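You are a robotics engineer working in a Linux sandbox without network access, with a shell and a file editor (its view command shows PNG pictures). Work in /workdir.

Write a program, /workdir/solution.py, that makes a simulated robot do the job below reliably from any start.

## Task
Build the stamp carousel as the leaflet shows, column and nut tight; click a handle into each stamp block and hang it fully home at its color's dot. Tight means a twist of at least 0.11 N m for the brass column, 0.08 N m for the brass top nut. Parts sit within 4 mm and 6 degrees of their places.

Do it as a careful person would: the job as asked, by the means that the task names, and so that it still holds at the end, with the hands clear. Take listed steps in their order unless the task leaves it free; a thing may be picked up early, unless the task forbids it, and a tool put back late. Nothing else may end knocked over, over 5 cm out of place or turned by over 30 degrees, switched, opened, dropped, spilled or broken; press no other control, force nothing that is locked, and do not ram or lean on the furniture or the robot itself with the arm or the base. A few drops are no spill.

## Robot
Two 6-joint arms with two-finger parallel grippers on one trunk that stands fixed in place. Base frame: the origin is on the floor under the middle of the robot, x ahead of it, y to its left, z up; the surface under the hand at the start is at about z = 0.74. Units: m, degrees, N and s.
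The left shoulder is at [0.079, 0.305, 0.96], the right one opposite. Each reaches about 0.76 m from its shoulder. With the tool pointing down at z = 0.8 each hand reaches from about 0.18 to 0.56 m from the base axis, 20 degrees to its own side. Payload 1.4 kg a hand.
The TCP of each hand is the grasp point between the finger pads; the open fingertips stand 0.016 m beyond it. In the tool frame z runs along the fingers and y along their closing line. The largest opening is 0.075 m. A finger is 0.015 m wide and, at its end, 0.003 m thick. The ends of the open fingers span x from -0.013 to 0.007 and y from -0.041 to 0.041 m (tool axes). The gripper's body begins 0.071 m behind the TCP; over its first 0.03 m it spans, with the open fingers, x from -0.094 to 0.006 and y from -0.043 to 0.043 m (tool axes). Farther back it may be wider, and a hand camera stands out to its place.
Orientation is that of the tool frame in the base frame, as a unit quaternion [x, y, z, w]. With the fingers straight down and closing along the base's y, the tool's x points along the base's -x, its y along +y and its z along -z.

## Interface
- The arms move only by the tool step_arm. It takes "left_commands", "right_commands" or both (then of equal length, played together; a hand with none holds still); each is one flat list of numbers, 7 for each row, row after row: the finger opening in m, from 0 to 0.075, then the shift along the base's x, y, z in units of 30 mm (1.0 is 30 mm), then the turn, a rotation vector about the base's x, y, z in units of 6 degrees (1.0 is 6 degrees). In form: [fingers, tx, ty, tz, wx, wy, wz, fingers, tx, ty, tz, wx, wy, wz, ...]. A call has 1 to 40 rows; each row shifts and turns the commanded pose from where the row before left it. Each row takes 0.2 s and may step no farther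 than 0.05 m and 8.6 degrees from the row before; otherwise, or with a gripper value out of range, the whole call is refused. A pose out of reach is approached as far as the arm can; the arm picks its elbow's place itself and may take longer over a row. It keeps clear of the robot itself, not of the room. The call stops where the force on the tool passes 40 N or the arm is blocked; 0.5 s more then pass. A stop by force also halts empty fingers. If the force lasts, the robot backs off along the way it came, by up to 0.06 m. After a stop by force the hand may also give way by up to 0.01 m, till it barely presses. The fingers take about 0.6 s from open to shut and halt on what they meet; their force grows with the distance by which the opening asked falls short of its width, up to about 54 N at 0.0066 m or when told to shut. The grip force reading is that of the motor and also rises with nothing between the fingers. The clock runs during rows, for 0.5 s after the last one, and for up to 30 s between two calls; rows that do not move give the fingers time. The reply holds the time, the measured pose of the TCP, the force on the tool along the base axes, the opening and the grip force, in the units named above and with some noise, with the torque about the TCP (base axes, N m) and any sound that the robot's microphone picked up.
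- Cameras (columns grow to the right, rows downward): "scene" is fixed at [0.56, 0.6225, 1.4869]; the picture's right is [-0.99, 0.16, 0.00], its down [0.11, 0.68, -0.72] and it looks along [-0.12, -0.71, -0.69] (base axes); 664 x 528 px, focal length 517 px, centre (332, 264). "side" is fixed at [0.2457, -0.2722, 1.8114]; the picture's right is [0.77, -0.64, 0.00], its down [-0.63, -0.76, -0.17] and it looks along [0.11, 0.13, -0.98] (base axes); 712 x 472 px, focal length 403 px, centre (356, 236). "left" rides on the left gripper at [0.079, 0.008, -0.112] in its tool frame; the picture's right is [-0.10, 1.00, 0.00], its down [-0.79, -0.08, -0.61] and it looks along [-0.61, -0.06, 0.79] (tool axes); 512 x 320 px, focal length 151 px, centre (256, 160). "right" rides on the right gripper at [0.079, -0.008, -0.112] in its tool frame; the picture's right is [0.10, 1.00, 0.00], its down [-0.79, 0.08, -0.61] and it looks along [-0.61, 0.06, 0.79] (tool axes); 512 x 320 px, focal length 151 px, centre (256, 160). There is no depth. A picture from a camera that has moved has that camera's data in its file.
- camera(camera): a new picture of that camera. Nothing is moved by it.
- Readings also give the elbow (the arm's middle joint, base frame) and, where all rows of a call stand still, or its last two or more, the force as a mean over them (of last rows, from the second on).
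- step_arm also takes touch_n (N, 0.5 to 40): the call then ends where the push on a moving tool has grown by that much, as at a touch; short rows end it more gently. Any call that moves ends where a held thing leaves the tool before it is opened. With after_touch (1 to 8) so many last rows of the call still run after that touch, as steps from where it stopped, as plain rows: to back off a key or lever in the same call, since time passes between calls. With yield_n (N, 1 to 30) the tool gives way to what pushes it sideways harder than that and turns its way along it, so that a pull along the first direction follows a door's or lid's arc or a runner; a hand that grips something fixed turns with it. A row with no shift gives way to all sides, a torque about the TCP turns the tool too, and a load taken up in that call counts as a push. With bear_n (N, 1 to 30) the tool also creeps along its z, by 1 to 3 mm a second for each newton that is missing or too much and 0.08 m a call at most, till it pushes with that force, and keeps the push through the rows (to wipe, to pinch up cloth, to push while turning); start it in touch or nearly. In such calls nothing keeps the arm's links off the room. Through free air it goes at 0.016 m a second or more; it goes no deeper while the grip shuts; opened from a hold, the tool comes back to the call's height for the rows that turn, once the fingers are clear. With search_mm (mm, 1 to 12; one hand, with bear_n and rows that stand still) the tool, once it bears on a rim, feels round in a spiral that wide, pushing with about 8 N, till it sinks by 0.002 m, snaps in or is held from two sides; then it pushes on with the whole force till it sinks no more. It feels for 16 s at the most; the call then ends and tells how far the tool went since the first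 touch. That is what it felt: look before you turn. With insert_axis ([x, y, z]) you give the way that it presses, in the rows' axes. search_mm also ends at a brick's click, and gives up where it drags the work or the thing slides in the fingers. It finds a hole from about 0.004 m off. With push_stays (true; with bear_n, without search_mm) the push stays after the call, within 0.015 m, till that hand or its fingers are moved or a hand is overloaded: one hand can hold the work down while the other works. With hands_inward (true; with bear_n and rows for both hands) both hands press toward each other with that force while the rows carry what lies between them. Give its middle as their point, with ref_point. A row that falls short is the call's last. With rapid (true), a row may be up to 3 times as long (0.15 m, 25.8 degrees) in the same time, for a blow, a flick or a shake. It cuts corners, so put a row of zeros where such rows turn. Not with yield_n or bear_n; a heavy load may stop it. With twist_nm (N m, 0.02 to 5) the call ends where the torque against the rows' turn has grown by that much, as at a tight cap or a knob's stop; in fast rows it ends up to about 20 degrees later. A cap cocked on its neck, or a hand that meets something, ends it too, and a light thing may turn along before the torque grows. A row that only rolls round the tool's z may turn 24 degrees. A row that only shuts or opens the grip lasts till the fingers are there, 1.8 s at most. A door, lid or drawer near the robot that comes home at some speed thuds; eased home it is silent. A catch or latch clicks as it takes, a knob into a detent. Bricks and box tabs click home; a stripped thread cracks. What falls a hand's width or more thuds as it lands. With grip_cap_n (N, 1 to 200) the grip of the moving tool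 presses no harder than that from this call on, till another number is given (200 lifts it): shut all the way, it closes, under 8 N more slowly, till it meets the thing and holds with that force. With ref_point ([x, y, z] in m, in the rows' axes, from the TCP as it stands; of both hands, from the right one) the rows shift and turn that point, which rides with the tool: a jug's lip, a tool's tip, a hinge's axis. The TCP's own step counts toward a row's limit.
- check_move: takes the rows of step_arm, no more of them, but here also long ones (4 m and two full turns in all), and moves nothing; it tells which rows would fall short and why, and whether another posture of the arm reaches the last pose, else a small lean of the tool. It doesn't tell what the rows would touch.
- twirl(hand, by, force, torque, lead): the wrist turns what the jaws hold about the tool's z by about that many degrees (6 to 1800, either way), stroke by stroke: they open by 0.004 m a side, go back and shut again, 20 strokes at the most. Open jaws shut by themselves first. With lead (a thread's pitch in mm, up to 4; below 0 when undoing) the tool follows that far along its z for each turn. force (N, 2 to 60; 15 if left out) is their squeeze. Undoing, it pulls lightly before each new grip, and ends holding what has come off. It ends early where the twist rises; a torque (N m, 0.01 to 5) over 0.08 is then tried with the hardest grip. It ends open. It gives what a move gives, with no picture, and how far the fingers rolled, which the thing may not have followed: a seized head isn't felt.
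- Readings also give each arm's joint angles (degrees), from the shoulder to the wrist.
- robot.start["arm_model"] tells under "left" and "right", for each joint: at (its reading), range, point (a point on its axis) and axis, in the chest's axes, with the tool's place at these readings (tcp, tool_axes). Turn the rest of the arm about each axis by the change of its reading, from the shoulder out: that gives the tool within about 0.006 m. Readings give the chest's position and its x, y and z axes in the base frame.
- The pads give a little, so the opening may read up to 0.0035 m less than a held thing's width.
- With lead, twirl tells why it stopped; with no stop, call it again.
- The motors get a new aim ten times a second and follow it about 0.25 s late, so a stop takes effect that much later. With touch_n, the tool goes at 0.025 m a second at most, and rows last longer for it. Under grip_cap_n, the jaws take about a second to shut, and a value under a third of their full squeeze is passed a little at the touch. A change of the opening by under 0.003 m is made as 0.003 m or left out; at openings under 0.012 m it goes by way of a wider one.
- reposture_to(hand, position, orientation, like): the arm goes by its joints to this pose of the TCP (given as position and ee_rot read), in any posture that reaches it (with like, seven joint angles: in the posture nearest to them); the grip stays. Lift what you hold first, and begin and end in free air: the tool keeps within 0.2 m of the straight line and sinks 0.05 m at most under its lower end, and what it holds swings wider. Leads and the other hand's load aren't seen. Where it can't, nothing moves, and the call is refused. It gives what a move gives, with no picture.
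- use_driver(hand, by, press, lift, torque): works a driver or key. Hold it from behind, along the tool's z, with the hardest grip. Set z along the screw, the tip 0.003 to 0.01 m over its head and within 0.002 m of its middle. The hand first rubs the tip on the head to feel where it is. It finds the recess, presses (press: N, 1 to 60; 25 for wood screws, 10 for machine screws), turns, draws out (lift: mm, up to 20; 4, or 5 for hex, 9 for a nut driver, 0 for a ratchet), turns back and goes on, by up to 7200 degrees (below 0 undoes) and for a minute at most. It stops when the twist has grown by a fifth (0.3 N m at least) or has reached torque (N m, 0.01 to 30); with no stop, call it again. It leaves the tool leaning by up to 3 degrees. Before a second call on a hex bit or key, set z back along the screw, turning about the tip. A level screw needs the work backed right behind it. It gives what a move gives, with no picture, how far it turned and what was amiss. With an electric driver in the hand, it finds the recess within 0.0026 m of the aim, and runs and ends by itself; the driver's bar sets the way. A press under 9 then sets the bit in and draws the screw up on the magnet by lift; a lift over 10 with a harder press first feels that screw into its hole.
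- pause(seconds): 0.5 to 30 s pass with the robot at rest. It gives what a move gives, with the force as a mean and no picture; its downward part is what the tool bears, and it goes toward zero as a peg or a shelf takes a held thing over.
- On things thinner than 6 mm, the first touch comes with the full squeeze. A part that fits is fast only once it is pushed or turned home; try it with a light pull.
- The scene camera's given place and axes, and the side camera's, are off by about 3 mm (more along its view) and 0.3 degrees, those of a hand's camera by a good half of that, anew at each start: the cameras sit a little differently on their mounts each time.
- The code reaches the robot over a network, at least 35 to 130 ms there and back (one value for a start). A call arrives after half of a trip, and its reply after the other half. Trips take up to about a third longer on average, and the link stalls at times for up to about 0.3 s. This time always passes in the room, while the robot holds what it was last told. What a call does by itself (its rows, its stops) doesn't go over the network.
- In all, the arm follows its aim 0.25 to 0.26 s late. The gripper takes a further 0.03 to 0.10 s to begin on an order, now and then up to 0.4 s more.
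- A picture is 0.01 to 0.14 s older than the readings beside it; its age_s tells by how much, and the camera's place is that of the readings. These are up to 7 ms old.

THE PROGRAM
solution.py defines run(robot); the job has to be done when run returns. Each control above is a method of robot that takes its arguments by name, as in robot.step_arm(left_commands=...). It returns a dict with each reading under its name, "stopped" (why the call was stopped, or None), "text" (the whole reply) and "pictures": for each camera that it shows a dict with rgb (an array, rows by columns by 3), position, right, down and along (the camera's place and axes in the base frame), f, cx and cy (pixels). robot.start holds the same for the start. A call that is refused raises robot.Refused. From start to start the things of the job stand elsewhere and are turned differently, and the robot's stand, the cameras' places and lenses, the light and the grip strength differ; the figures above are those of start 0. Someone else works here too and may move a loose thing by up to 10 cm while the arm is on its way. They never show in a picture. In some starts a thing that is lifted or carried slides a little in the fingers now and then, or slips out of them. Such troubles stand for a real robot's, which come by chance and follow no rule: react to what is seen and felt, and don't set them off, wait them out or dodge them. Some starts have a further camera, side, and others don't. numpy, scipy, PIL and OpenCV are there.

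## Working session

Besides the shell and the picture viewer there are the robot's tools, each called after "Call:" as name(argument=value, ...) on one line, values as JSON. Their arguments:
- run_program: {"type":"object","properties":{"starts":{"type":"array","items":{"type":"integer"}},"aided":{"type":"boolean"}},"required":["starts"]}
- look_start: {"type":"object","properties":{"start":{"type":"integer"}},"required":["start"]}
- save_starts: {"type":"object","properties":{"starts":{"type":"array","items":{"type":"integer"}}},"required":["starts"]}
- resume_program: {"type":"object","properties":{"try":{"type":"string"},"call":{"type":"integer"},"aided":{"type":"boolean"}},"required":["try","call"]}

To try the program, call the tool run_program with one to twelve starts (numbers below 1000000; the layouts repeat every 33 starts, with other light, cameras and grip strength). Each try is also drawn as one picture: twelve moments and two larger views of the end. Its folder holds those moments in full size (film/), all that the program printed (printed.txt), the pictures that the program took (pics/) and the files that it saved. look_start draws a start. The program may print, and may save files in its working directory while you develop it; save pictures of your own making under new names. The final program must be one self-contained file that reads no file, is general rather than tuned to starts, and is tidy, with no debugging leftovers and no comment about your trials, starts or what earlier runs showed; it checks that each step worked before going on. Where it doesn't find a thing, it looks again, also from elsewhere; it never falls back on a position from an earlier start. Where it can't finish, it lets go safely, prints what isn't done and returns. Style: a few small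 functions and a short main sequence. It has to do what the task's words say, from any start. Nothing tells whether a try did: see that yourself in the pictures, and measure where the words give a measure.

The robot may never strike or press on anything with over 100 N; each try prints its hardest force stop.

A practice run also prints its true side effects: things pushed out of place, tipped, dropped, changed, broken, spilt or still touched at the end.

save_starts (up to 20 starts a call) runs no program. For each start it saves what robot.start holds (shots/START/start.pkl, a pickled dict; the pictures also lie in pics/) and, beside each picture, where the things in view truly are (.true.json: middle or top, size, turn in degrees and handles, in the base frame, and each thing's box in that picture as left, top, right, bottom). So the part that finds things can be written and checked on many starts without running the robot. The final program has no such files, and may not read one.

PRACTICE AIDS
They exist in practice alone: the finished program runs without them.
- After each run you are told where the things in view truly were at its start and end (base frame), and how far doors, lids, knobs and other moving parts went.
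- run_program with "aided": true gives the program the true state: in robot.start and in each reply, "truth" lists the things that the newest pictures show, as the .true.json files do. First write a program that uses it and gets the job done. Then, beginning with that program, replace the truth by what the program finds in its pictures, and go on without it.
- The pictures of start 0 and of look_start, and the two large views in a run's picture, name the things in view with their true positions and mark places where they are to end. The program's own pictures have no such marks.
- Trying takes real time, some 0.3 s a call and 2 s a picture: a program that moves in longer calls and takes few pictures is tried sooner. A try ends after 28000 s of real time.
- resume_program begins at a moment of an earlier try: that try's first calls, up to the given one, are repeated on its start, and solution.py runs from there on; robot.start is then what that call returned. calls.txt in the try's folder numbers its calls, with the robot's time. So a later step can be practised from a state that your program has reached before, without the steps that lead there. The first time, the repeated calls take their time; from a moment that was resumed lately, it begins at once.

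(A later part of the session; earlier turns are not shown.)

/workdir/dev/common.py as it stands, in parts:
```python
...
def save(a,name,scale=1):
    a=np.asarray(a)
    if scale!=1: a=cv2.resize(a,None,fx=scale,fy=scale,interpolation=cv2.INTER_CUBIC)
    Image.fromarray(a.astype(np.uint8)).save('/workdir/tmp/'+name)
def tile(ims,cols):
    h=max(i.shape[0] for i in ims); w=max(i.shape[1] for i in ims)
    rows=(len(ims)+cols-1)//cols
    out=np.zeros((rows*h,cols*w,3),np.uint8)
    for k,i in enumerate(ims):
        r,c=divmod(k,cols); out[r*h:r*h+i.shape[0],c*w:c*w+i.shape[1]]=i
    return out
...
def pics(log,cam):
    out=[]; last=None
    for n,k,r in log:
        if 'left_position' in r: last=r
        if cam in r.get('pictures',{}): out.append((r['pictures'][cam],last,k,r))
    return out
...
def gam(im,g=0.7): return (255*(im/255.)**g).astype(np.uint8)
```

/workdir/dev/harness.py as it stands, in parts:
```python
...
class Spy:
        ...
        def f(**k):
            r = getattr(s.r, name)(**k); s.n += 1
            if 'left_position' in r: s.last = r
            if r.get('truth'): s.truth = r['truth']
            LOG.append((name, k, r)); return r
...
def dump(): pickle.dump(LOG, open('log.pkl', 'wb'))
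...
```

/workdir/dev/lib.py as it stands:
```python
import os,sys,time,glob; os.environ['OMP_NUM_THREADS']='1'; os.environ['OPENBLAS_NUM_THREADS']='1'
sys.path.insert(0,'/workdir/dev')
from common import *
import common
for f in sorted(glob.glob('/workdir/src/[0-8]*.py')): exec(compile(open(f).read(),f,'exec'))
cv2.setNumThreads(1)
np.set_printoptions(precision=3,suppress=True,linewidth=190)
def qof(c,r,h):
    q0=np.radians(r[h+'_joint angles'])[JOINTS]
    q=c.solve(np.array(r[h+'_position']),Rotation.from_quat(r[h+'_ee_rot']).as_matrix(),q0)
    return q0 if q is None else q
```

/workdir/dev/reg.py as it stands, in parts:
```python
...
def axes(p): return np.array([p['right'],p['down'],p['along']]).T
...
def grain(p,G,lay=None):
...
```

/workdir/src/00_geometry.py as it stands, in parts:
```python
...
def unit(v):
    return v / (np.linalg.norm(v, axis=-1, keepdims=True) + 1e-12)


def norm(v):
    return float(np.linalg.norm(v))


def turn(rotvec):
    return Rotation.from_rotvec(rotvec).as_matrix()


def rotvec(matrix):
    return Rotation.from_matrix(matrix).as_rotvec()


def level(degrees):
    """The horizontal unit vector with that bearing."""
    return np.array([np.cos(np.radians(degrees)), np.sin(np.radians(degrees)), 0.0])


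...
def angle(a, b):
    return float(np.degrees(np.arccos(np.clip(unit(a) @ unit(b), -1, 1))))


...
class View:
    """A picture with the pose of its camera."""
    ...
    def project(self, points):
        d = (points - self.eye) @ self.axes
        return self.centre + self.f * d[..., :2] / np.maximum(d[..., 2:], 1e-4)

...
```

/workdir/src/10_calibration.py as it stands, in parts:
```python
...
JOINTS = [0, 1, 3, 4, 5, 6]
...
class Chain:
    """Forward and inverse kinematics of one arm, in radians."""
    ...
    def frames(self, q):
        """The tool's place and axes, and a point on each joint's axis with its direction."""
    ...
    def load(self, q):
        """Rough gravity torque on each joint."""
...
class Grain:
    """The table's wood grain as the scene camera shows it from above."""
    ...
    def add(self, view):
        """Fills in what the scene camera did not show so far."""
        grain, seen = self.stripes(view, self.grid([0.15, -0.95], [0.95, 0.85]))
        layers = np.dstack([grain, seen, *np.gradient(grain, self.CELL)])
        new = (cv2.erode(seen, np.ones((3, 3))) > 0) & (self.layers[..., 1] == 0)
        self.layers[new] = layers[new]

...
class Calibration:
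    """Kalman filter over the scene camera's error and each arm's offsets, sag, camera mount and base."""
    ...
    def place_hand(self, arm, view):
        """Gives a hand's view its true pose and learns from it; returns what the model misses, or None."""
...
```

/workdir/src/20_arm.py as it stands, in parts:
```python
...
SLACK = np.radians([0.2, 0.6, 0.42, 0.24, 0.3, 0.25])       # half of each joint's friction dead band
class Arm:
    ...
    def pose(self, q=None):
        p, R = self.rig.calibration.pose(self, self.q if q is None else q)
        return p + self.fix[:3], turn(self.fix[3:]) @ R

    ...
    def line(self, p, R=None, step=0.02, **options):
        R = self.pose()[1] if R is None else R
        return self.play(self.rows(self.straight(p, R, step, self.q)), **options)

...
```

```bash
cd /workdir; cat runs/007_start0/notes.txt; python - <<'E'
import pickle,numpy as np
np.set_printoptions(precision=2,suppress=True,linewidth=190,formatter={'float':lambda x:'%5.2f'%x})
D=pickle.load(open('runs/007_start0/D.pkl','rb'))
for i in range(1,len(D)):
    t,c,q,tm=D[i]
    if t=='rand': continue
    print(t,'dq',np.degrees(q-D[i-1][2]),'gap',np.degrees(c-q))
E
```

```text
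loop dq [ 0.09  0.37 -0.63  0.29  0.11 -0.03] gap [ 0.40  0.20  0.12 -0.34  0.44  0.41]
loop dq [ 0.04 -0.10  0.13 -0.13  0.03  0.15] gap [ 0.41  0.16  0.10 -0.15  0.48  0.32]
loop dq [ 0.03 -0.01  0.02 -0.01 -0.00  0.03] gap [ 0.43  0.02  0.19 -0.08  0.56  0.36]
loop dq [-0.01 -0.00 -0.02  0.05  0.11 -0.13] gap [ 0.49 -0.13  0.31 -0.07  0.52  0.54]
loop dq [ 0.14 -0.02  0.01  0.01  0.00  0.14] gap [ 0.40 -0.26  0.41 -0.02  0.60  0.46]
loop dq [ 0.00 -0.03  0.28 -0.00  0.06  0.00] gap [ 0.45 -0.38  0.23  0.04  0.62  0.52]
loop dq [ 0.14 -0.03  0.07  0.04  0.33  0.14] gap [ 0.36 -0.50  0.26  0.06  0.36  0.45]
loop dq [ 0.14 -0.07  0.40 -0.08  0.05  0.14] gap [ 0.27 -0.57 -0.03  0.20  0.38  0.37]
loop dq [ 0.08 -0.15  0.17 -0.02 -0.00  0.08] gap [ 0.24 -0.58 -0.10  0.28  0.45  0.36]
loop dq [ 0.07 -0.12 -0.11  0.12  0.03  0.07] gap [ 0.22 -0.61  0.12  0.22  0.50  0.35]
loop dq [-0.00 -0.04  0.10  0.01  0.22  0.46] gap [ 0.27 -0.72  0.13  0.27  0.36 -0.05]
loop dq [ 0.00 -0.29  0.21 -0.03  0.03  0.00] gap [ 0.32 -0.57  0.02  0.37  0.40  0.01]
loop dq [-0.02  0.01 -0.24  0.34 -0.03 -0.02] gap [ 0.39 -0.74  0.37  0.09  0.51  0.10]
loop dq [ 0.00  0.01  0.01 -0.02  0.00 -0.00] gap [ 0.44 -0.90  0.46  0.17  0.58  0.16]
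loop dq [ 0.00 -0.02  0.03 -0.01 -0.00  0.00] gap [ 0.39 -0.72  0.32  0.12  0.51  0.09]
loop dq [ 0.01 -0.08  0.13 -0.16  0.03  0.01] gap [ 0.33 -0.50  0.08  0.23  0.40  0.02]
loop dq [-0.00  0.03 -0.02 -0.01  0.00 -0.00] gap [ 0.29 -0.37  0.00  0.17  0.33 -0.04]
loop dq [-0.00 -0.01 -0.01  0.02 -0.00  0.00] gap [ 0.24 -0.22 -0.09  0.09  0.25 -0.10]
loop dq [-0.03  0.02 -0.00 -0.01  0.00 -0.03] gap [ 0.22 -0.08 -0.19  0.05  0.18 -0.13]
loop dq [ 0.00  0.00  0.00  0.00  0.00  0.00] gap [ 0.17  0.07 -0.30 -0.01  0.10 -0.19]
loop dq [-0.09  0.05 -0.04  0.07 -0.14 -0.09] gap [ 0.21  0.17 -0.36 -0.14  0.17 -0.16]
loop dq [-0.07  0.03 -0.30  0.05  0.06  0.05] gap [ 0.23  0.29 -0.17 -0.25  0.03 -0.27]
loop dq [ 0.15 -0.07  0.12 -0.16  0.03 -0.08] gap [ 0.03  0.51 -0.39 -0.16 -0.07 -0.25]
loop dq [ 0.03  0.13 -0.17  0.15 -0.03  0.03] gap [-0.05  0.53 -0.33 -0.36 -0.12 -0.34]
loop dq [-0.22 -0.05  0.10 -0.22 -0.19 -0.11] gap [ 0.12  0.72 -0.53 -0.20  0.00 -0.30]
loop dq [ 0.04  0.29 -0.21 -0.08  0.00  0.04] gap [ 0.04  0.58 -0.43 -0.18 -0.07 -0.40]
loop dq [-0.03  0.30 -0.32  0.13 -0.03 -0.03] gap [ 0.02  0.44 -0.21 -0.38 -0.12 -0.43]
loop dq [ 0.01  0.09  0.01 -0.11 -0.00  0.01] gap [-0.04  0.49 -0.33 -0.33 -0.19 -0.50]
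loop dq [ 0.00  0.12 -0.07 -0.07 -0.11 -0.34] gap [-0.09  0.53 -0.36 -0.32 -0.16 -0.22]
loop dq [-0.01  0.07 -0.02 -0.05 -0.00 -0.01] gap [-0.13  0.61 -0.45 -0.33 -0.23 -0.27]
loop dq [ 0.00  0.10 -0.05 -0.05 -0.00  0.00] gap [-0.19  0.65 -0.51 -0.33 -0.31 -0.34]
loop dq [-0.02  0.36 -0.40  0.04  0.00 -0.02] gap [-0.22  0.44 -0.21 -0.44 -0.38 -0.38]
loop dq [-0.03  0.01  0.09 -0.26 -0.19 -0.03] gap [-0.24  0.59 -0.40 -0.24 -0.26 -0.42]
loop dq [-0.05  0.06  0.02 -0.08  0.00 -0.05] gap [-0.24  0.67 -0.52 -0.22 -0.34 -0.43]
loop dq [-0.02  0.06 -0.02 -0.03 -0.00 -0.02] gap [-0.27  0.77 -0.60 -0.24 -0.41 -0.48]
loop dq [-0.09  0.28 -0.33 -0.34 -0.14 -0.09] gap [-0.23  0.64 -0.38  0.04 -0.35 -0.45]
loop dq [-0.01 -0.01 -0.00  0.02 -0.00 -0.01] gap [-0.17  0.50 -0.27  0.08 -0.27 -0.37]
loop dq [-0.00 -0.01 -0.01  0.02  0.00 -0.00] gap [-0.12  0.36 -0.16  0.12 -0.20 -0.31]
loop dq [ 0.04  0.09 -0.10  0.12 -0.03  0.04] gap [-0.11  0.12  0.05  0.06 -0.10 -0.28]
loop dq [ 0.05 -0.06  0.24 -0.07 -0.03  0.05] gap [-0.10  0.03 -0.08  0.18  0.01 -0.27]
loop dq [ 0.02  0.02  0.08  0.04  0.08 -0.09] gap [-0.08 -0.14 -0.06  0.21 -0.00 -0.12]
loop dq [-0.01 -0.04  0.17 -0.00  0.08  0.11] gap [-0.02 -0.25 -0.13  0.27 -0.01 -0.16]
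loop dq [ 0.05  0.06 -0.10  0.15 -0.03 -0.06] gap [-0.02 -0.46  0.08  0.18  0.09 -0.04]
loop dq [-0.06 -0.06  0.05  0.01  0.00  0.05] gap [ 0.09 -0.55  0.13  0.23  0.17 -0.03]
loop dq [ 0.00  0.01  0.01 -0.02  0.00 -0.00] gap [ 0.14 -0.71  0.22  0.31  0.24  0.04]
loop dq [-0.00 -0.01 -0.01  0.02 -0.00  0.00] gap [ 0.19 -0.85  0.34  0.35  0.32  0.10]
loop dq [ 0.02 -0.21  0.25  0.07 -0.03  0.02] gap [ 0.22 -0.79  0.20  0.33  0.42  0.14]
loop dq [ 0.24 -0.24  0.17 -0.04  0.50  0.12] gap [ 0.03 -0.70  0.13  0.43 -0.01  0.08]
loop dq [ 0.01 -0.10 -0.03  0.13 -0.00  0.01] gap [ 0.07 -0.75  0.27  0.36  0.07  0.14]
loop dq [ 0.03 -0.02  0.00  0.01 -0.00  0.03] gap [ 0.09 -0.89  0.37  0.41  0.14  0.17]
loop dq [-0.15 -0.25  0.41  0.06 -0.06 -0.03] gap [ 0.29 -0.78  0.06  0.41  0.27  0.26]
loop dq [ 0.09 -0.03  0.05 -0.02 -0.00 -0.03] gap [ 0.25 -0.90  0.12  0.49  0.35  0.35]
loop dq [ 0.06 -0.25  0.05  0.08  0.03  0.06] gap [ 0.24 -0.80  0.17  0.46  0.40  0.35]
loop dq [-0.01 -0.24  0.17 -0.05  0.03 -0.01] gap [ 0.30 -0.71  0.10  0.57  0.44  0.42]
loop dq [ 0.04 -0.12 -0.03  0.54  0.14  0.15] gap [ 0.31 -0.75  0.23  0.09  0.38  0.33]
loop dq [ 0.04 -0.09  0.09  0.13  0.08  0.04] gap [ 0.32 -0.81  0.24  0.02  0.37  0.36]
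loop dq [-0.01 -0.13  0.09  0.04  0.00 -0.01] gap [ 0.39 -0.83  0.26  0.04  0.45  0.43]
loop dq [ 0.08  0.00 -0.00  0.11 -0.03  0.08] gap [ 0.36 -0.98  0.37 -0.01  0.55  0.42]
wait dq [ 1.92 -2.53  2.34  1.57  2.20  1.86] gap [ 0.44 -0.45  0.03  0.42  0.35  0.56]
wait dq [ 0.01 -0.00 -0.02  0.02 -0.00  0.01] gap [ 0.42 -0.45  0.05  0.40  0.35  0.55]
wait dq [ 0.00  0.00  0.00  0.00  0.00  0.00] gap [ 0.42 -0.45  0.05  0.40  0.35  0.55]
wait dq [ 0.00 -0.02  0.03 -0.01 -0.00  0.00] gap [ 0.42 -0.43  0.02  0.41  0.35  0.54]
wait dq [-1.36  0.57 -1.40 -1.24 -1.31 -1.19] gap [-0.22  1.00 -0.58 -0.35 -0.34 -0.27]
wait dq [-0.01 -0.10  0.11 -0.12  0.03 -0.01] gap [-0.21  1.10 -0.69 -0.23 -0.37 -0.27]
wait dq [ 0.00  0.00  0.00  0.00  0.00  0.00] gap [-0.21  1.10 -0.69 -0.23 -0.37 -0.27]
wait dq [-0.02  0.02 -0.01 -0.01  0.00 -0.02] gap [-0.19  1.08 -0.68 -0.21 -0.37 -0.25]
wait dq [ 3.57 -2.56  3.84  3.00  3.44  3.75] gap [ 0.24 -0.36 -0.51  0.79  0.20  0.00]
wait dq [ 0.03  0.01 -0.04  0.03 -0.00  0.03] gap [ 0.21 -0.36 -0.48  0.76  0.20 -0.02]
wait dq [ 0.00  0.00  0.00  0.00  0.00  0.00] gap [ 0.21 -0.36 -0.48  0.76  0.20 -0.02]
wait dq [ 0.00  0.00  0.00  0.00  0.00  0.00] gap [ 0.21 -0.36 -0.48  0.76  0.20 -0.02]
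wait dq [-3.67  2.68 -3.63 -3.16 -3.71 -3.85] gap [-0.11  0.95 -0.85 -0.08 -0.09 -0.17]
wait dq [-0.05  0.05 -0.07  0.03  0.00 -0.05] gap [-0.06  0.91 -0.77 -0.11 -0.09 -0.12]
wait dq [ 0.00  0.00  0.00  0.00  0.00  0.00] gap [-0.06  0.91 -0.77 -0.11 -0.09 -0.12]
wait dq [-0.01 -0.00  0.01 -0.00 -0.00  0.10] gap [-0.05  0.91 -0.78 -0.11 -0.09 -0.22]
ramp dq [ 2.11 -1.07  1.81  1.96  2.06  2.08] gap [ 0.34 -0.52 -0.09  0.43  0.35  0.20]
ramp dq [-0.00  0.12 -0.14  0.13 -0.03  0.00] gap [ 0.34 -0.64  0.05  0.31  0.39  0.20]
ramp dq [-1.99  0.97 -1.94 -1.92 -1.89 -2.08] gap [-0.17  0.89 -0.51 -0.27 -0.23 -0.22]
ramp dq [-0.00  0.01 -0.05  0.03  0.00 -0.00] gap [-0.16  0.87 -0.46 -0.30 -0.23 -0.22]
ramp dq [ 1.98 -0.41  1.11  2.45  1.93  2.07] gap [ 0.36 -1.22  0.93 -0.25  0.34  0.22]
ramp dq [ 0.01  0.01 -0.01  0.00 -0.00  0.01] gap [ 0.35 -1.22  0.94 -0.25  0.34  0.20]
ramp dq [-1.81  0.58 -1.31 -2.36 -1.71 -1.79] gap [-0.34  0.69 -0.25 -0.40 -0.45 -0.51]
ramp dq [-0.12  0.30 -0.18  0.07 -0.17 -0.12] gap [-0.22  0.39 -0.07 -0.47 -0.28 -0.39]
ramp dq [ 2.05 -1.67  2.54  1.70  1.98  1.90] gap [ 0.23 -0.44 -0.12  0.34  0.25  0.21]
ramp dq [-0.01  0.06 -0.07  0.12 -0.03 -0.00] gap [ 0.24 -0.50 -0.04  0.21  0.28  0.21]
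ramp dq [-2.05  1.53 -2.31 -1.82 -2.08 -1.90] gap [-0.22  0.47 -0.23 -0.46 -0.14 -0.39]
ramp dq [ 0.05  0.03 -0.03  0.03  0.11  0.05] gap [-0.26  0.43 -0.20 -0.49 -0.25 -0.44]
ramp dq [ 1.82 -1.77  2.61  1.37  1.61  1.77] gap [ 0.42 -0.30 -0.31  0.64  0.65  0.29]
ramp dq [ 0.02  0.11 -0.14  0.18  0.08  0.03] gap [ 0.40 -0.40 -0.17  0.47  0.57  0.27]
ramp dq [-1.85  1.38 -2.26 -2.03 -1.53 -1.92] gap [-0.26  0.72 -0.41 -0.01 -0.40 -0.31]
ramp dq [ 0.01  0.01 -0.01  0.00 -0.00  0.01] gap [-0.27  0.71 -0.40 -0.01 -0.40 -0.32]
ramp dq [ 1.86 -0.98  1.66  2.37  1.61  2.05] gap [ 0.37 -0.81  0.44  0.11  0.50  0.12]
ramp dq [ 0.00 -0.01  0.05 -0.03 -0.00  0.00] gap [ 0.37 -0.80  0.39  0.15  0.50  0.12]
ramp dq [-1.97  1.03 -1.90 -2.00 -1.78 -1.93] gap [-0.16  0.67 -0.21 -0.35 -0.23 -0.45]
ramp dq [ 0.00  0.00  0.00  0.00  0.00  0.00] gap [-0.16  0.67 -0.21 -0.35 -0.23 -0.45]
ramp dq [ 2.01 -1.10  2.03  2.07  1.85  1.86] gap [ 0.33 -0.73  0.26  0.07  0.42  0.19]
ramp dq [ 0.03 -0.10  0.13 -0.14  0.03  0.03] gap [ 0.30 -0.63  0.13  0.21  0.39  0.16]
ramp dq [-1.96  1.49 -2.37 -2.16 -1.97 -2.16] gap [-0.24  0.37  0.00 -0.13 -0.15 -0.18]
ramp dq [ 0.03 -0.03  0.05 -0.02 -0.00  0.03] gap [-0.27  0.40 -0.05 -0.11 -0.15 -0.21]
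dither dq [ 1.77 -0.19  1.35  0.02  0.37  1.20] gap [ 0.05 -0.15 -0.23 -0.16  0.02 -0.04]
dither dq [-1.94 -2.38  0.60 -2.72 -2.39 -0.54] gap [-0.03  0.36 -0.35 -0.03  0.07 -0.14]
dither dq [ 0.99  0.65 -0.52  1.09  2.55  0.26] gap [-0.01  0.06 -0.23  0.15  0.11 -0.01]
dither dq [-0.38  0.18  0.09 -0.38 -2.69  0.80] gap [-0.03 -0.14 -0.12  0.08  0.03  0.04]
dither dq [-0.28  2.68 -0.26  0.98  3.15 -0.62] gap [-0.03 -0.07 -0.21 -0.11  0.15  0.23]
dither dq [-0.16 -0.55 -0.87 -1.28  0.09 -0.31] gap [-0.06  0.05 -0.18 -0.08 -0.04 -0.19]
dither dq [ 1.30 -2.26  0.65  1.14 -1.41 -0.75] gap [ 0.03 -0.01  0.03 -0.10  0.00 -0.05]
dither dq [-0.69 -0.48 -0.09 -0.44 -1.15  1.28] gap [ 0.03  0.19 -0.28  0.03  0.01  0.13]
dither dq [-2.18  2.07 -0.94 -0.98  1.02  1.70] gap [-0.00 -0.30  0.06 -0.39  0.01  0.05]
dither dq [ 2.32 -1.49  0.88  1.25  0.19 -2.39] gap [ 0.03 -0.21 -0.09 -0.01  0.03 -0.03]
dither dq [-3.12 -0.00  1.15  1.17  1.91  0.22] gap [-0.06 -0.06 -0.34  0.11 -0.05  0.04]
dither dq [ 0.59  1.12 -2.42 -1.93 -1.28 -1.50] gap [ 0.08  0.04 -0.15  0.16  0.03  0.03]cat: runs/007_start0/notes.txt: No such file or directory
```

```bash
cd /workdir/dev; cat > fr4.py <<'E'
from lib import *
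np.set_printoptions(formatter={'float':lambda x:'%5.2f'%x})
L=load('007'); s=L[0][2]; h='right'; c=Chain(s['arm_model'][h],np.array(s['chest position']))
D=pickle.load(open('../runs/007_start0/D.pkl','rb'))
for i,(t,qc,q,tm) in enumerate(D):
    r=L[i+1][2]; qr=np.array(r[h+'_joint angles'])[JOINTS]
    if t in('dither','ramp','wait'): 
        a,A=c.pose(qc); b,B=c.pose(q)
        print(t,'err mm',(b-a)*1000,np.degrees(rotvec(B@A.T)),'q-read',np.degrees(q)-qr,'gap(read)',np.degrees(qc)-qr)
E
python fr4.py
```

```text
wait err mm [ 1.67 -1.66 -2.84] [ 0.35  0.14  0.11] q-read [-0.03 -0.14  0.10 -0.05 -0.01 -0.09] gap(read) [ 0.41 -0.60  0.13  0.37  0.35  0.47]
wait err mm [ 1.67 -1.56 -2.74] [ 0.35  0.14  0.11] q-read [-0.02 -0.04 -0.02 -0.02 -0.01 -0.08] gap(read) [ 0.41 -0.50  0.03  0.37  0.35  0.47]
wait err mm [ 1.67 -1.56 -2.74] [ 0.35  0.14  0.11] q-read [-0.02 -0.04 -0.02 -0.02 -0.01 -0.08] gap(read) [ 0.41 -0.50  0.03  0.37  0.35  0.47]
wait err mm [ 1.57 -1.56 -2.74] [ 0.35  0.14  0.11] q-read [-0.01 -0.06  0.01 -0.04 -0.01 -0.07] gap(read) [ 0.41 -0.50  0.03  0.37  0.35  0.47]
wait err mm [-3.05 -0.19  4.23] [-0.31 -0.17 -0.05] q-read [ 0.02 -0.10  0.01  0.02 -0.01  0.04] gap(read) [-0.19  0.90 -0.57 -0.33 -0.35 -0.23]
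wait err mm [-2.95 -0.29  4.33] [-0.31 -0.28 -0.05] q-read [ 0.02 -0.20  0.12 -0.10  0.01  0.04] gap(read) [-0.19  0.90 -0.57 -0.33 -0.35 -0.23]
wait err mm [-2.95 -0.29  4.33] [-0.31 -0.28 -0.05] q-read [ 0.02 -0.20  0.12 -0.10  0.01  0.04] gap(read) [-0.19  0.90 -0.57 -0.33 -0.35 -0.23]
wait err mm [-2.85 -0.39  4.23] [-0.31 -0.28 -0.05] q-read [-0.00 -0.17  0.11 -0.11  0.01  0.02] gap(read) [-0.19  0.90 -0.57 -0.33 -0.35 -0.23]
wait err mm [ 0.24 -0.80 -4.41] [ 0.16  0.14 -0.25] q-read [-0.03 -0.04  0.05 -0.02 -0.05 -0.03] gap(read) [ 0.21 -0.40 -0.47  0.77  0.15 -0.03]
wait err mm [ 0.24 -0.60 -4.31] [ 0.16  0.14 -0.25] q-read [-0.01 -0.03  0.01  0.02 -0.05 -0.01] gap(read) [ 0.21 -0.40 -0.47  0.77  0.15 -0.03]
wait err mm [ 0.24 -0.60 -4.31] [ 0.16  0.14 -0.25] q-read [-0.01 -0.03  0.01  0.02 -0.05 -0.01] gap(read) [ 0.21 -0.40 -0.47  0.77  0.15 -0.03]
wait err mm [ 0.24 -0.60 -4.31] [ 0.16  0.14 -0.25] q-read [-0.01 -0.03  0.01  0.02 -0.05 -0.01] gap(read) [ 0.21 -0.40 -0.47  0.77  0.15 -0.03]
wait err mm [-3.45 -0.29  2.83] [-0.08 -0.05 -0.06] q-read [-0.08 -0.15  0.08 -0.05 -0.07 -0.06] gap(read) [-0.19  0.80 -0.77 -0.13 -0.15 -0.23]
wait err mm [-3.15 -0.59  2.83] [-0.08 -0.05 -0.06] q-read [-0.03 -0.10  0.10 -0.02 -0.07 -0.11] gap(read) [-0.09  0.80 -0.67 -0.13 -0.15 -0.23]
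wait err mm [-3.15 -0.59  2.83] [-0.08 -0.05 -0.06] q-read [-0.03 -0.10  0.10 -0.02 -0.07 -0.11] gap(read) [-0.09  0.80 -0.67 -0.13 -0.15 -0.23]
wait err mm [-3.15 -0.59  2.83] [-0.08 -0.05 -0.17] q-read [-0.04 -0.11  0.11 -0.02 -0.07 -0.01] gap(read) [-0.09  0.80 -0.67 -0.13 -0.15 -0.23]
ramp err mm [ 0.83 -0.97 -3.65] [ 0.29  0.29 -0.15] q-read [-0.03 -0.07  0.12 -0.06 -0.01 -0.03] gap(read) [ 0.31 -0.60  0.03  0.37  0.35  0.17]
ramp err mm [ 0.83 -0.87 -3.75] [ 0.29  0.40 -0.16] q-read [-0.03 -0.06 -0.01  0.07 -0.04 -0.03] gap(read) [ 0.31 -0.70  0.03  0.37  0.35  0.17]
ramp err mm [-2.55 -0.09  3.73] [-0.19 -0.17 -0.05] q-read [-0.03 -0.08  0.04 -0.06 -0.03 -0.01] gap(read) [-0.19  0.80 -0.47 -0.33 -0.25 -0.23]
ramp err mm [-2.45 -0.09  3.83] [-0.19 -0.17 -0.05] q-read [-0.03 -0.07 -0.00 -0.03 -0.03 -0.01] gap(read) [-0.19  0.80 -0.47 -0.33 -0.25 -0.23]
ramp err mm [ 2.43 -0.68 -3.65] [ 0.18  0.63 -0.16] q-read [ 0.04 -0.08  0.00  0.02  0.00  0.05] gap(read) [ 0.41 -1.30  0.93 -0.23  0.35  0.27]
ramp err mm [ 2.43 -0.58 -3.65] [ 0.18  0.63 -0.16] q-read [ 0.06 -0.07 -0.01  0.03  0.10  0.07] gap(read) [ 0.41 -1.30  0.93 -0.23  0.45  0.27]
ramp err mm [-2.15  0.71  3.53] [-0.42 -0.17 -0.17] q-read [ 0.04 -0.09  0.08 -0.03 -0.00  0.08] gap(read) [-0.29  0.60 -0.17 -0.43 -0.45 -0.43]
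ramp err mm [-1.85  0.41  2.43] [-0.31  0.06 -0.17] q-read [ 0.02  0.01 -0.10  0.14  0.03 -0.04] gap(read) [-0.19  0.40 -0.17 -0.33 -0.25 -0.43]
ramp err mm [ 0.33 -0.77 -3.15] [ 0.18  0.29 -0.04] q-read [-0.03 -0.06  0.05  0.04  0.10 -0.04] gap(read) [ 0.21 -0.50 -0.07  0.37  0.35  0.17]
ramp err mm [ 0.13 -0.77 -3.15] [ 0.18  0.41 -0.04] q-read [-0.03  0.00 -0.03  0.06  0.07 -0.04] gap(read) [ 0.21 -0.50 -0.07  0.27  0.35  0.17]
ramp err mm [-2.65  0.61  2.33] [-0.19  0.18 -0.17] q-read [ 0.02 -0.06  0.06 -0.07 -0.11 -0.04] gap(read) [-0.19  0.40 -0.17 -0.53 -0.25 -0.43]
ramp err mm [-2.65  0.61  2.23] [-0.31  0.18 -0.17] q-read [ 0.07 -0.03  0.03 -0.04 -0.00  0.01] gap(read) [-0.19  0.40 -0.17 -0.53 -0.25 -0.43]
ramp err mm [ 0.73 -0.67 -3.25] [ 0.63  0.17 -0.15] q-read [-0.01 -0.10  0.15 -0.07 -0.10 -0.12] gap(read) [ 0.41 -0.40 -0.17  0.57  0.55  0.17]
ramp err mm [ 0.63 -0.78 -3.25] [ 0.52  0.29 -0.16] q-read [ 0.01  0.01  0.00  0.11 -0.02 -0.10] gap(read) [ 0.41 -0.40 -0.17  0.57  0.55  0.17]
ramp err mm [-1.25  0.41  2.83] [-0.31 -0.40 -0.05] q-read [-0.04 -0.01 -0.06 -0.02 -0.06 -0.02] gap(read) [-0.29  0.70 -0.47 -0.03 -0.45 -0.33]
ramp err mm [-1.25  0.51  2.83] [-0.31 -0.40 -0.05] q-read [-0.02 -0.01 -0.07 -0.02 -0.06 -0.01] gap(read) [-0.29  0.70 -0.47 -0.03 -0.45 -0.33]
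ramp err mm [ 1.83 -0.38 -3.25] [ 0.40  0.40 -0.27] q-read [-0.07  0.01 -0.11  0.16 -0.05 -0.05] gap(read) [ 0.31 -0.80  0.33  0.27  0.45  0.07]
ramp err mm [ 1.73 -0.38 -3.35] [ 0.40  0.40 -0.27] q-read [-0.06 -0.00 -0.06  0.03 -0.05 -0.05] gap(read) [ 0.31 -0.80  0.33  0.17  0.45  0.07]
ramp err mm [-1.65  0.31  3.53] [-0.19 -0.17 -0.28] q-read [ 0.07  0.03 -0.16  0.13  0.07  0.02] gap(read) [-0.09  0.70 -0.37 -0.23 -0.15 -0.43]
ramp err mm [-1.65  0.31  3.53] [-0.19 -0.17 -0.28] q-read [ 0.07  0.03 -0.16  0.13  0.07  0.02] gap(read) [-0.09  0.70 -0.37 -0.23 -0.15 -0.43]
ramp err mm [ 0.83 -0.68 -3.35] [ 0.29  0.52 -0.16] q-read [-0.02  0.04 -0.13  0.20 -0.07 -0.02] gap(read) [ 0.31 -0.70  0.13  0.27  0.35  0.17]
ramp err mm [ 0.83 -0.58 -3.35] [ 0.29  0.40 -0.16] q-read [ 0.01 -0.06  0.00  0.06 -0.04  0.01] gap(read) [ 0.31 -0.70  0.13  0.27  0.35  0.17]
ramp err mm [-0.25  1.21  2.33] [-0.08 -0.28  0.06] q-read [-0.06 -0.07 -0.07  0.10 -0.11 -0.05] gap(read) [-0.29  0.30 -0.07 -0.03 -0.25 -0.23]
ramp err mm [-0.45  1.41  2.33] [-0.08 -0.28  0.06] q-read [-0.02 -0.10 -0.02  0.08 -0.01 -0.02] gap(read) [-0.29  0.30 -0.07 -0.03 -0.15 -0.23]
dither err mm [-2.03 -0.83 -1.53] [-0.13  0.53 -0.09] q-read [-0.02  0.04 -0.11  0.14  0.00  0.00] gap(read) [ 0.03 -0.11 -0.34 -0.02  0.02 -0.04]
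dither err mm [-1.53  0.18  1.00] [ 0.07  0.05 -0.11] q-read [ 0.03 -0.03 -0.01  0.02  0.01  0.06] gap(read) [ 0.00  0.33 -0.36 -0.01  0.08 -0.08]
dither err mm [-0.59  0.26 -0.51] [ 0.10  0.04  0.01] q-read [ 0.03 -0.08  0.07 -0.09 -0.05  0.02] gap(read) [ 0.01 -0.02 -0.16  0.06  0.06  0.01]
dither err mm [-0.60  0.10 -1.37] [-0.02  0.18  0.07] q-read [ 0.05 -0.10  0.06  0.03 -0.04  0.02] gap(read) [ 0.02 -0.25 -0.06  0.11 -0.01  0.05]
dither err mm [-1.83  0.02 -0.97] [ 0.06  0.42  0.25] q-read [-0.03 -0.02 -0.10  0.11  0.02 -0.10] gap(read) [-0.06 -0.09 -0.30  0.00  0.17  0.13]
dither err mm [-1.25  0.15 -0.26] [-0.08  0.19 -0.13] q-read [ 0.01  0.03 -0.07  0.13  0.00 -0.01] gap(read) [-0.05  0.08 -0.24  0.05 -0.03 -0.20]
dither err mm [-0.21 -0.20  0.09] [-0.02  0.08 -0.07] q-read [ 0.01 -0.03 -0.02  0.07 -0.11  0.04] gap(read) [ 0.04 -0.05  0.01 -0.02 -0.11 -0.01]
dither err mm [-1.00 -0.51  0.14] [-0.01  0.06  0.10] q-read [ 0.02 -0.01 -0.01 -0.06 -0.07  0.02] gap(read) [ 0.05  0.18 -0.29 -0.03 -0.05  0.15]
dither err mm [-1.81 -0.38 -1.49] [-0.13  0.62  0.06] q-read [ 0.04 -0.04 -0.05  0.06 -0.05  0.02] gap(read) [ 0.04 -0.35  0.01 -0.33 -0.03  0.07]
dither err mm [-0.83 -0.29 -1.63] [-0.05  0.32 -0.06] q-read [-0.04 -0.13  0.12  0.01 -0.05 -0.07] gap(read) [-0.01 -0.34  0.03 -0.01 -0.02 -0.10]
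dither err mm [-1.49 -0.10 -1.61] [-0.10  0.27  0.09] q-read [-0.06 -0.03  0.08  0.08 -0.04 -0.05] gap(read) [-0.12 -0.09 -0.26  0.19 -0.09 -0.01]
dither err mm [ 0.03 -0.47 -0.37] [ 0.04 -0.04 -0.05] q-read [ 0.03 -0.01 -0.05  0.05 -0.03 -0.05] gap(read) [ 0.11  0.03 -0.20  0.21  0.01 -0.03]
```

```bash
cd /workdir/dev; cat > fr5.py <<'E'
from lib import *
np.set_printoptions(formatter={'float':lambda x:'%5.2f'%x})
L=load('007'); s=L[0][2]; h='right'; c=Chain(s['arm_model'][h],np.array(s['chest position']))
D=pickle.load(open('../runs/007_start0/D.pkl','rb'))
def fuse(r):
    q=np.radians(r[h+'_joint angles'])[JOINTS]; p,R,pts,ax=c.frames(q); J=np.r_[np.cross(ax,p-pts).T/0.00004,ax.T/0.0006,np.eye(6)/0.0006]
    m=np.r_[(np.array(r[h+'_position'])-p)/0.00004,rotvec(Rotation.from_quat(r[h+'_ee_rot']).as_matrix()@R.T)/0.0006,np.zeros(6)]
    d=np.linalg.lstsq(J,m,rcond=None)[0]; return q+d,norm(J@d-m)
Q=[fuse(L[i+1][2]) for i in range(len(D))]; print(np.mean([q[1] for q in Q]))
img=np.full((600,900,3),255,np.uint8)
for j in range(6):
    x0,y0=150+300*(j%3),150+300*(j//3); cv2.line(img,(x0-140,y0),(x0+140,y0),(0,0,0)); cv2.line(img,(x0,y0-140),(x0,y0+140),(0,0,0))
    k=55/SLACK[j]
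    for sg in (-1,1): cv2.line(img,(x0+55*sg,y0),(x0+140*sg,y0-85*sg),(180,180,180))
    for i in range(1,len(D)):
        if D[i][0] not in('rand','loop'): continue
        g=D[i][1][j]-Q[i-1][0][j]; dq=Q[i][0][j]-Q[i-1][0][j]
        cv2.circle(img,(int(x0+g*k),int(y0-dq*k)),2,(255,0,0) if D[i][0]=='rand' else (0,0,255),-1)
save(img,'a.png')
E
python fr5.py
```

```text
2.722768164211225
```

View /workdir/tmp/a.png

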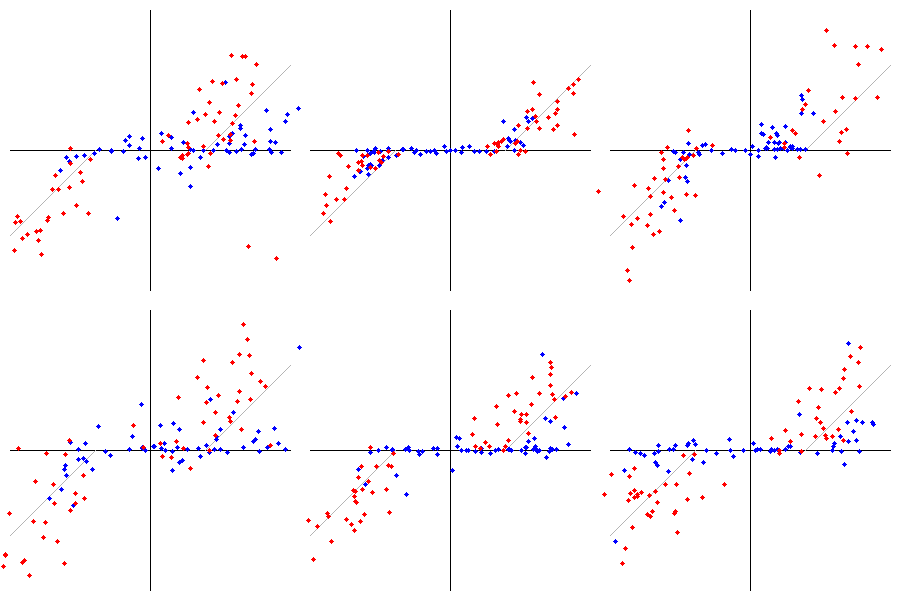

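```bash
cd /workdir/dev; ls ../tmp | head -50; cat > v1.py <<'E'
from lib import *
L=load('003'); P=pics(L,'right'); print(len(P))
save(tile([gam(p['rgb']) for p,_,_,_ in P],3),'a.png',0.8)
E
python v1.py
```

```text
a.png
b.png
reg.pkl
25
```

View /workdir/tmp/a.png

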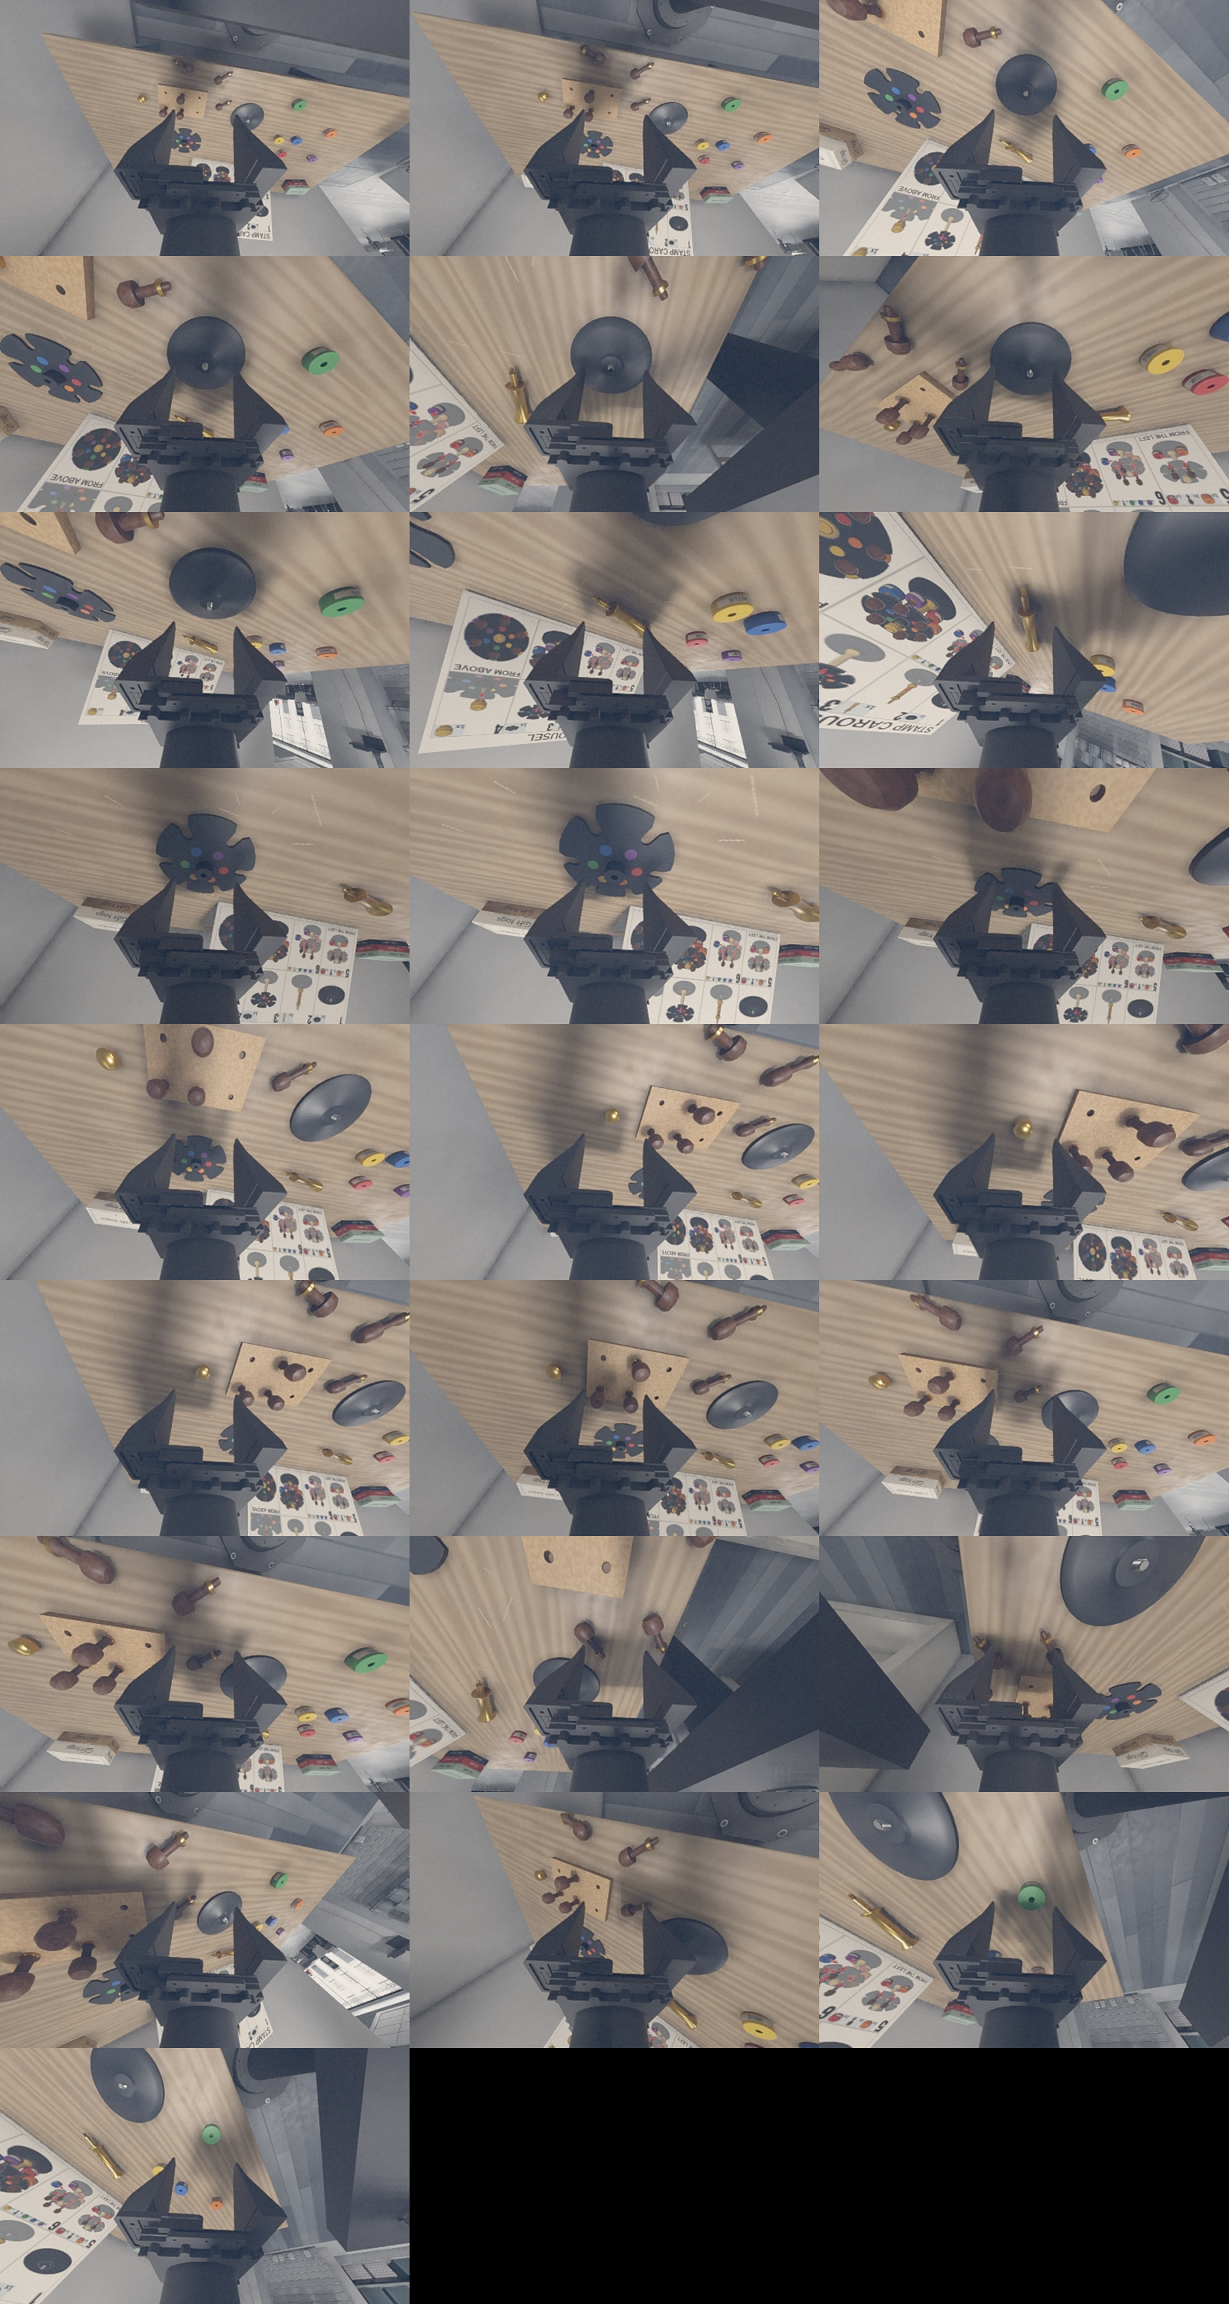

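```bash
cd /workdir/dev; cat >> lib.py <<'E'
class A: pass
def calibrated(run, passes=1, scene_index=0):
    L=load(run); s=L[0][2]; ch={h:Chain(s['arm_model'][h],np.array(s['chest position'])) for h in ('left','right')}
    C=Calibration(ch); sc=[p for p,_,_,_ in pics(L,'scene')]; C.grain=Grain(View(sc[scene_index]))
    for p in sc[:6]: C.grain.add(View(p))
    out=[]; last=s
    for i,(n,k,r) in enumerate(L):
        if 'left_position' in r: last=r
        for h in ('left','right'):
            if h in r.get('pictures',{}):
                a=A(); a.name=h; a.chain=ch[h]; a.q=qof(ch[h],last,h); v=View(r['pictures'][h]); v.fix=C.place_hand(a,v); v.hand=h; v.call=i; v.truth=r.get('truth')
                p,R=C.pose(a,a.q)
                if v.fix is not None: p,R=p+v.fix[:3],turn(v.fix[3:])@R
                v.tool=(p,R); v.width=last[h+'_grip_width']; out.append(v)
    return out,C,L
def section(v,c,a,s0,s1,half,res=0.0002,grid=True):
    """picture on the plane through axis a at c facing the camera; axis runs to the right"""
    c=np.array(c,float); a=unit(np.array(a,float)); b=unit(np.cross(c+a*(s0+s1)/2-v.eye,a))
    S,Rr=np.meshgrid(np.arange(s0,s1,res),np.arange(-half,half,res))
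    uv=v.project(c+S[...,None]*a+Rr[...,None]*b).astype(np.float32)
    im=gam(cv2.remap(v.rgb,uv,None,cv2.INTER_CUBIC)).copy()
    if grid:
        for s in np.arange(np.ceil(s0/.005)*.005,s1,.005):
            for r in np.arange(-np.floor(half/.005)*.005,half,.005):
                big=abs(round(s/.01)-s/.01)<.01 and abs(round(r/.01)-r/.01)<.01
                cv2.circle(im,(int((s-s0)/res),int((r+half)/res)),1 if big else 0,(0,255,255) if abs(s)>1e-6 else (255,0,0),-1)
    cv2.putText(im,'%d %s a%.0f d%.0f'%(v.call,v.hand[0],angle(c-v.eye,a),norm(c-v.eye)*1000),(2,12),0,0.4,(255,255,255))
    return im
E
cat > v2.py <<'E'
from lib import *
V,C,L=calibrated('003'); V2,C2,_=calibrated('006')
print(C.state[:6],[v.fix is not None for v in V])
pickle.dump([v.__dict__ for v in V+V2],open('../tmp/views0.pkl','wb'))
E
python v2.py; cat >> lib.py <<'E'
def views(name):
    out=[]
    for d in pickle.load(open(f'/workdir/tmp/{name}.pkl','rb')):
        v=object.__new__(View); v.__dict__.update(d); out.append(v)
    return out
def inview(v,c,m=15):
    u=v.project(np.array(c,float)); return m<u[0]<512-m and m<u[1]<320-m and (np.array(c)-v.eye)@v.axes[:,2]>0.02
E
cat > v3.py <<'E'
from lib import *
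V=[v for v in views('views0') if v.fix is not None]
def best(c,n,f=lambda v:0): return sorted([v for v in V if inview(v,c)],key=lambda v:norm(np.array(c)-v.eye)+f(v))[:n]
c=[0.366,-0.22,0.7525]
ims=[]
for v in best(c,6): ims.append(gam(cv2.remap(v.rgb,v.project(np.array(c)+np.stack([*np.meshgrid(np.arange(-.04,.04,.0002),np.arange(-.04,.04,.0002),indexing='ij'),np.zeros((400,400))],-1)).astype(np.float32),None,cv2.INTER_CUBIC)))
save(tile(ims,3),'a.png')
E
python v3.py
```

```text
[ 0.001  0.002 -0.    -0.     0.001 -0.004] [True, False, True, True, True, True, True, True, True, True, True, True, True, True, True, True, True, True, True, True, True, True, True, True, True, True]
```

View /workdir/tmp/a.png

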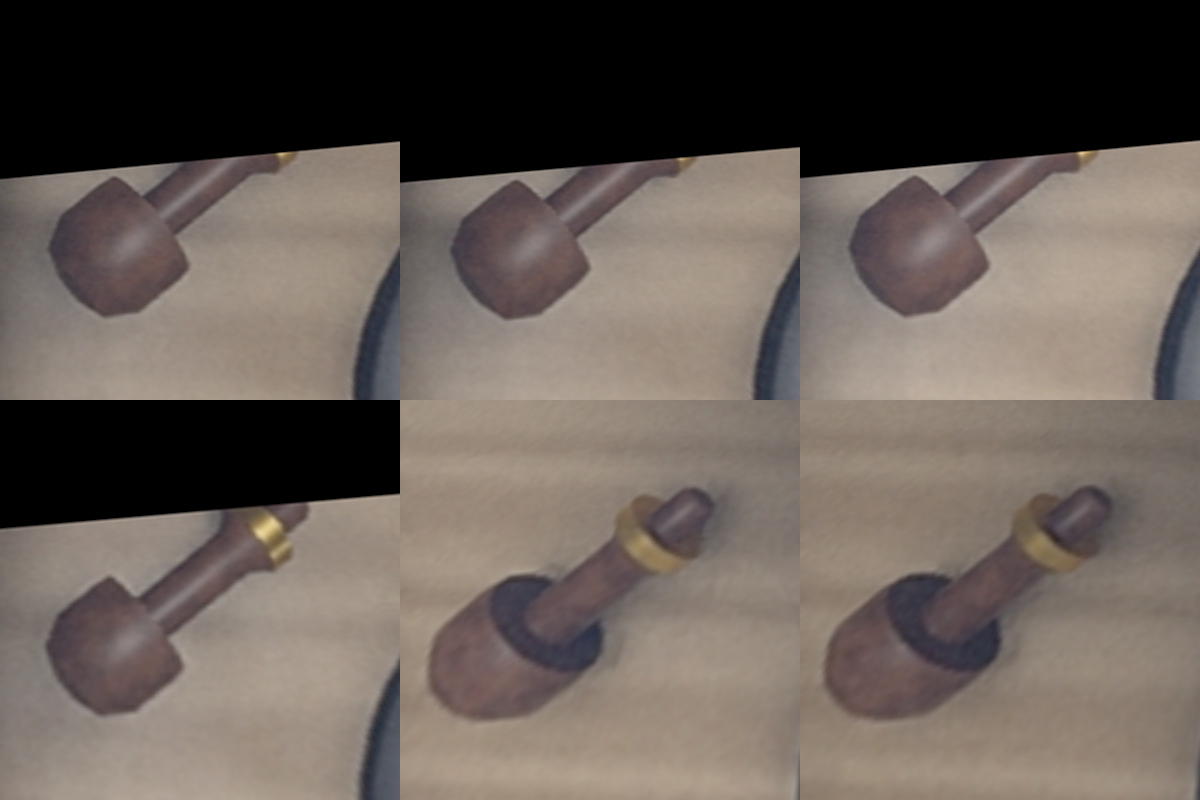

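```bash
cd /workdir/dev; cat > v3.py <<'E'
from lib import *
V=[v for v in views('views0') if v.fix is not None]
def best(c,a,n,L): 
    c=np.array(c); return sorted([v for v in V if inview(v,c+a*L) and inview(v,c-a*L)],key=lambda v:norm(c-v.eye)/np.sin(np.radians(angle(c-v.eye,a)))**4)[:n]
ims=[]
for c,y in (([0.366,-0.22,0.7525],129),([0.279,-0.242,0.7525],129)):
  a=-level(y)
  for v in best(c,a,3,0.032): ims.append(section(v,np.array(c)-a*0.0295,a,-0.008,0.067,0.018,0.000125))
save(tile(ims,2),'a.png')
ims=[]; c=np.array([0.581,-0.061,0.754]); a=level(-106)
for v in best(c,a,4,0.06): ims.append(section(v,c-a*0.0585,a,-0.01,0.13,0.021,0.000125))
save(tile(ims,1),'b.png')
E
python v3.py
```

```text
(no output)
```

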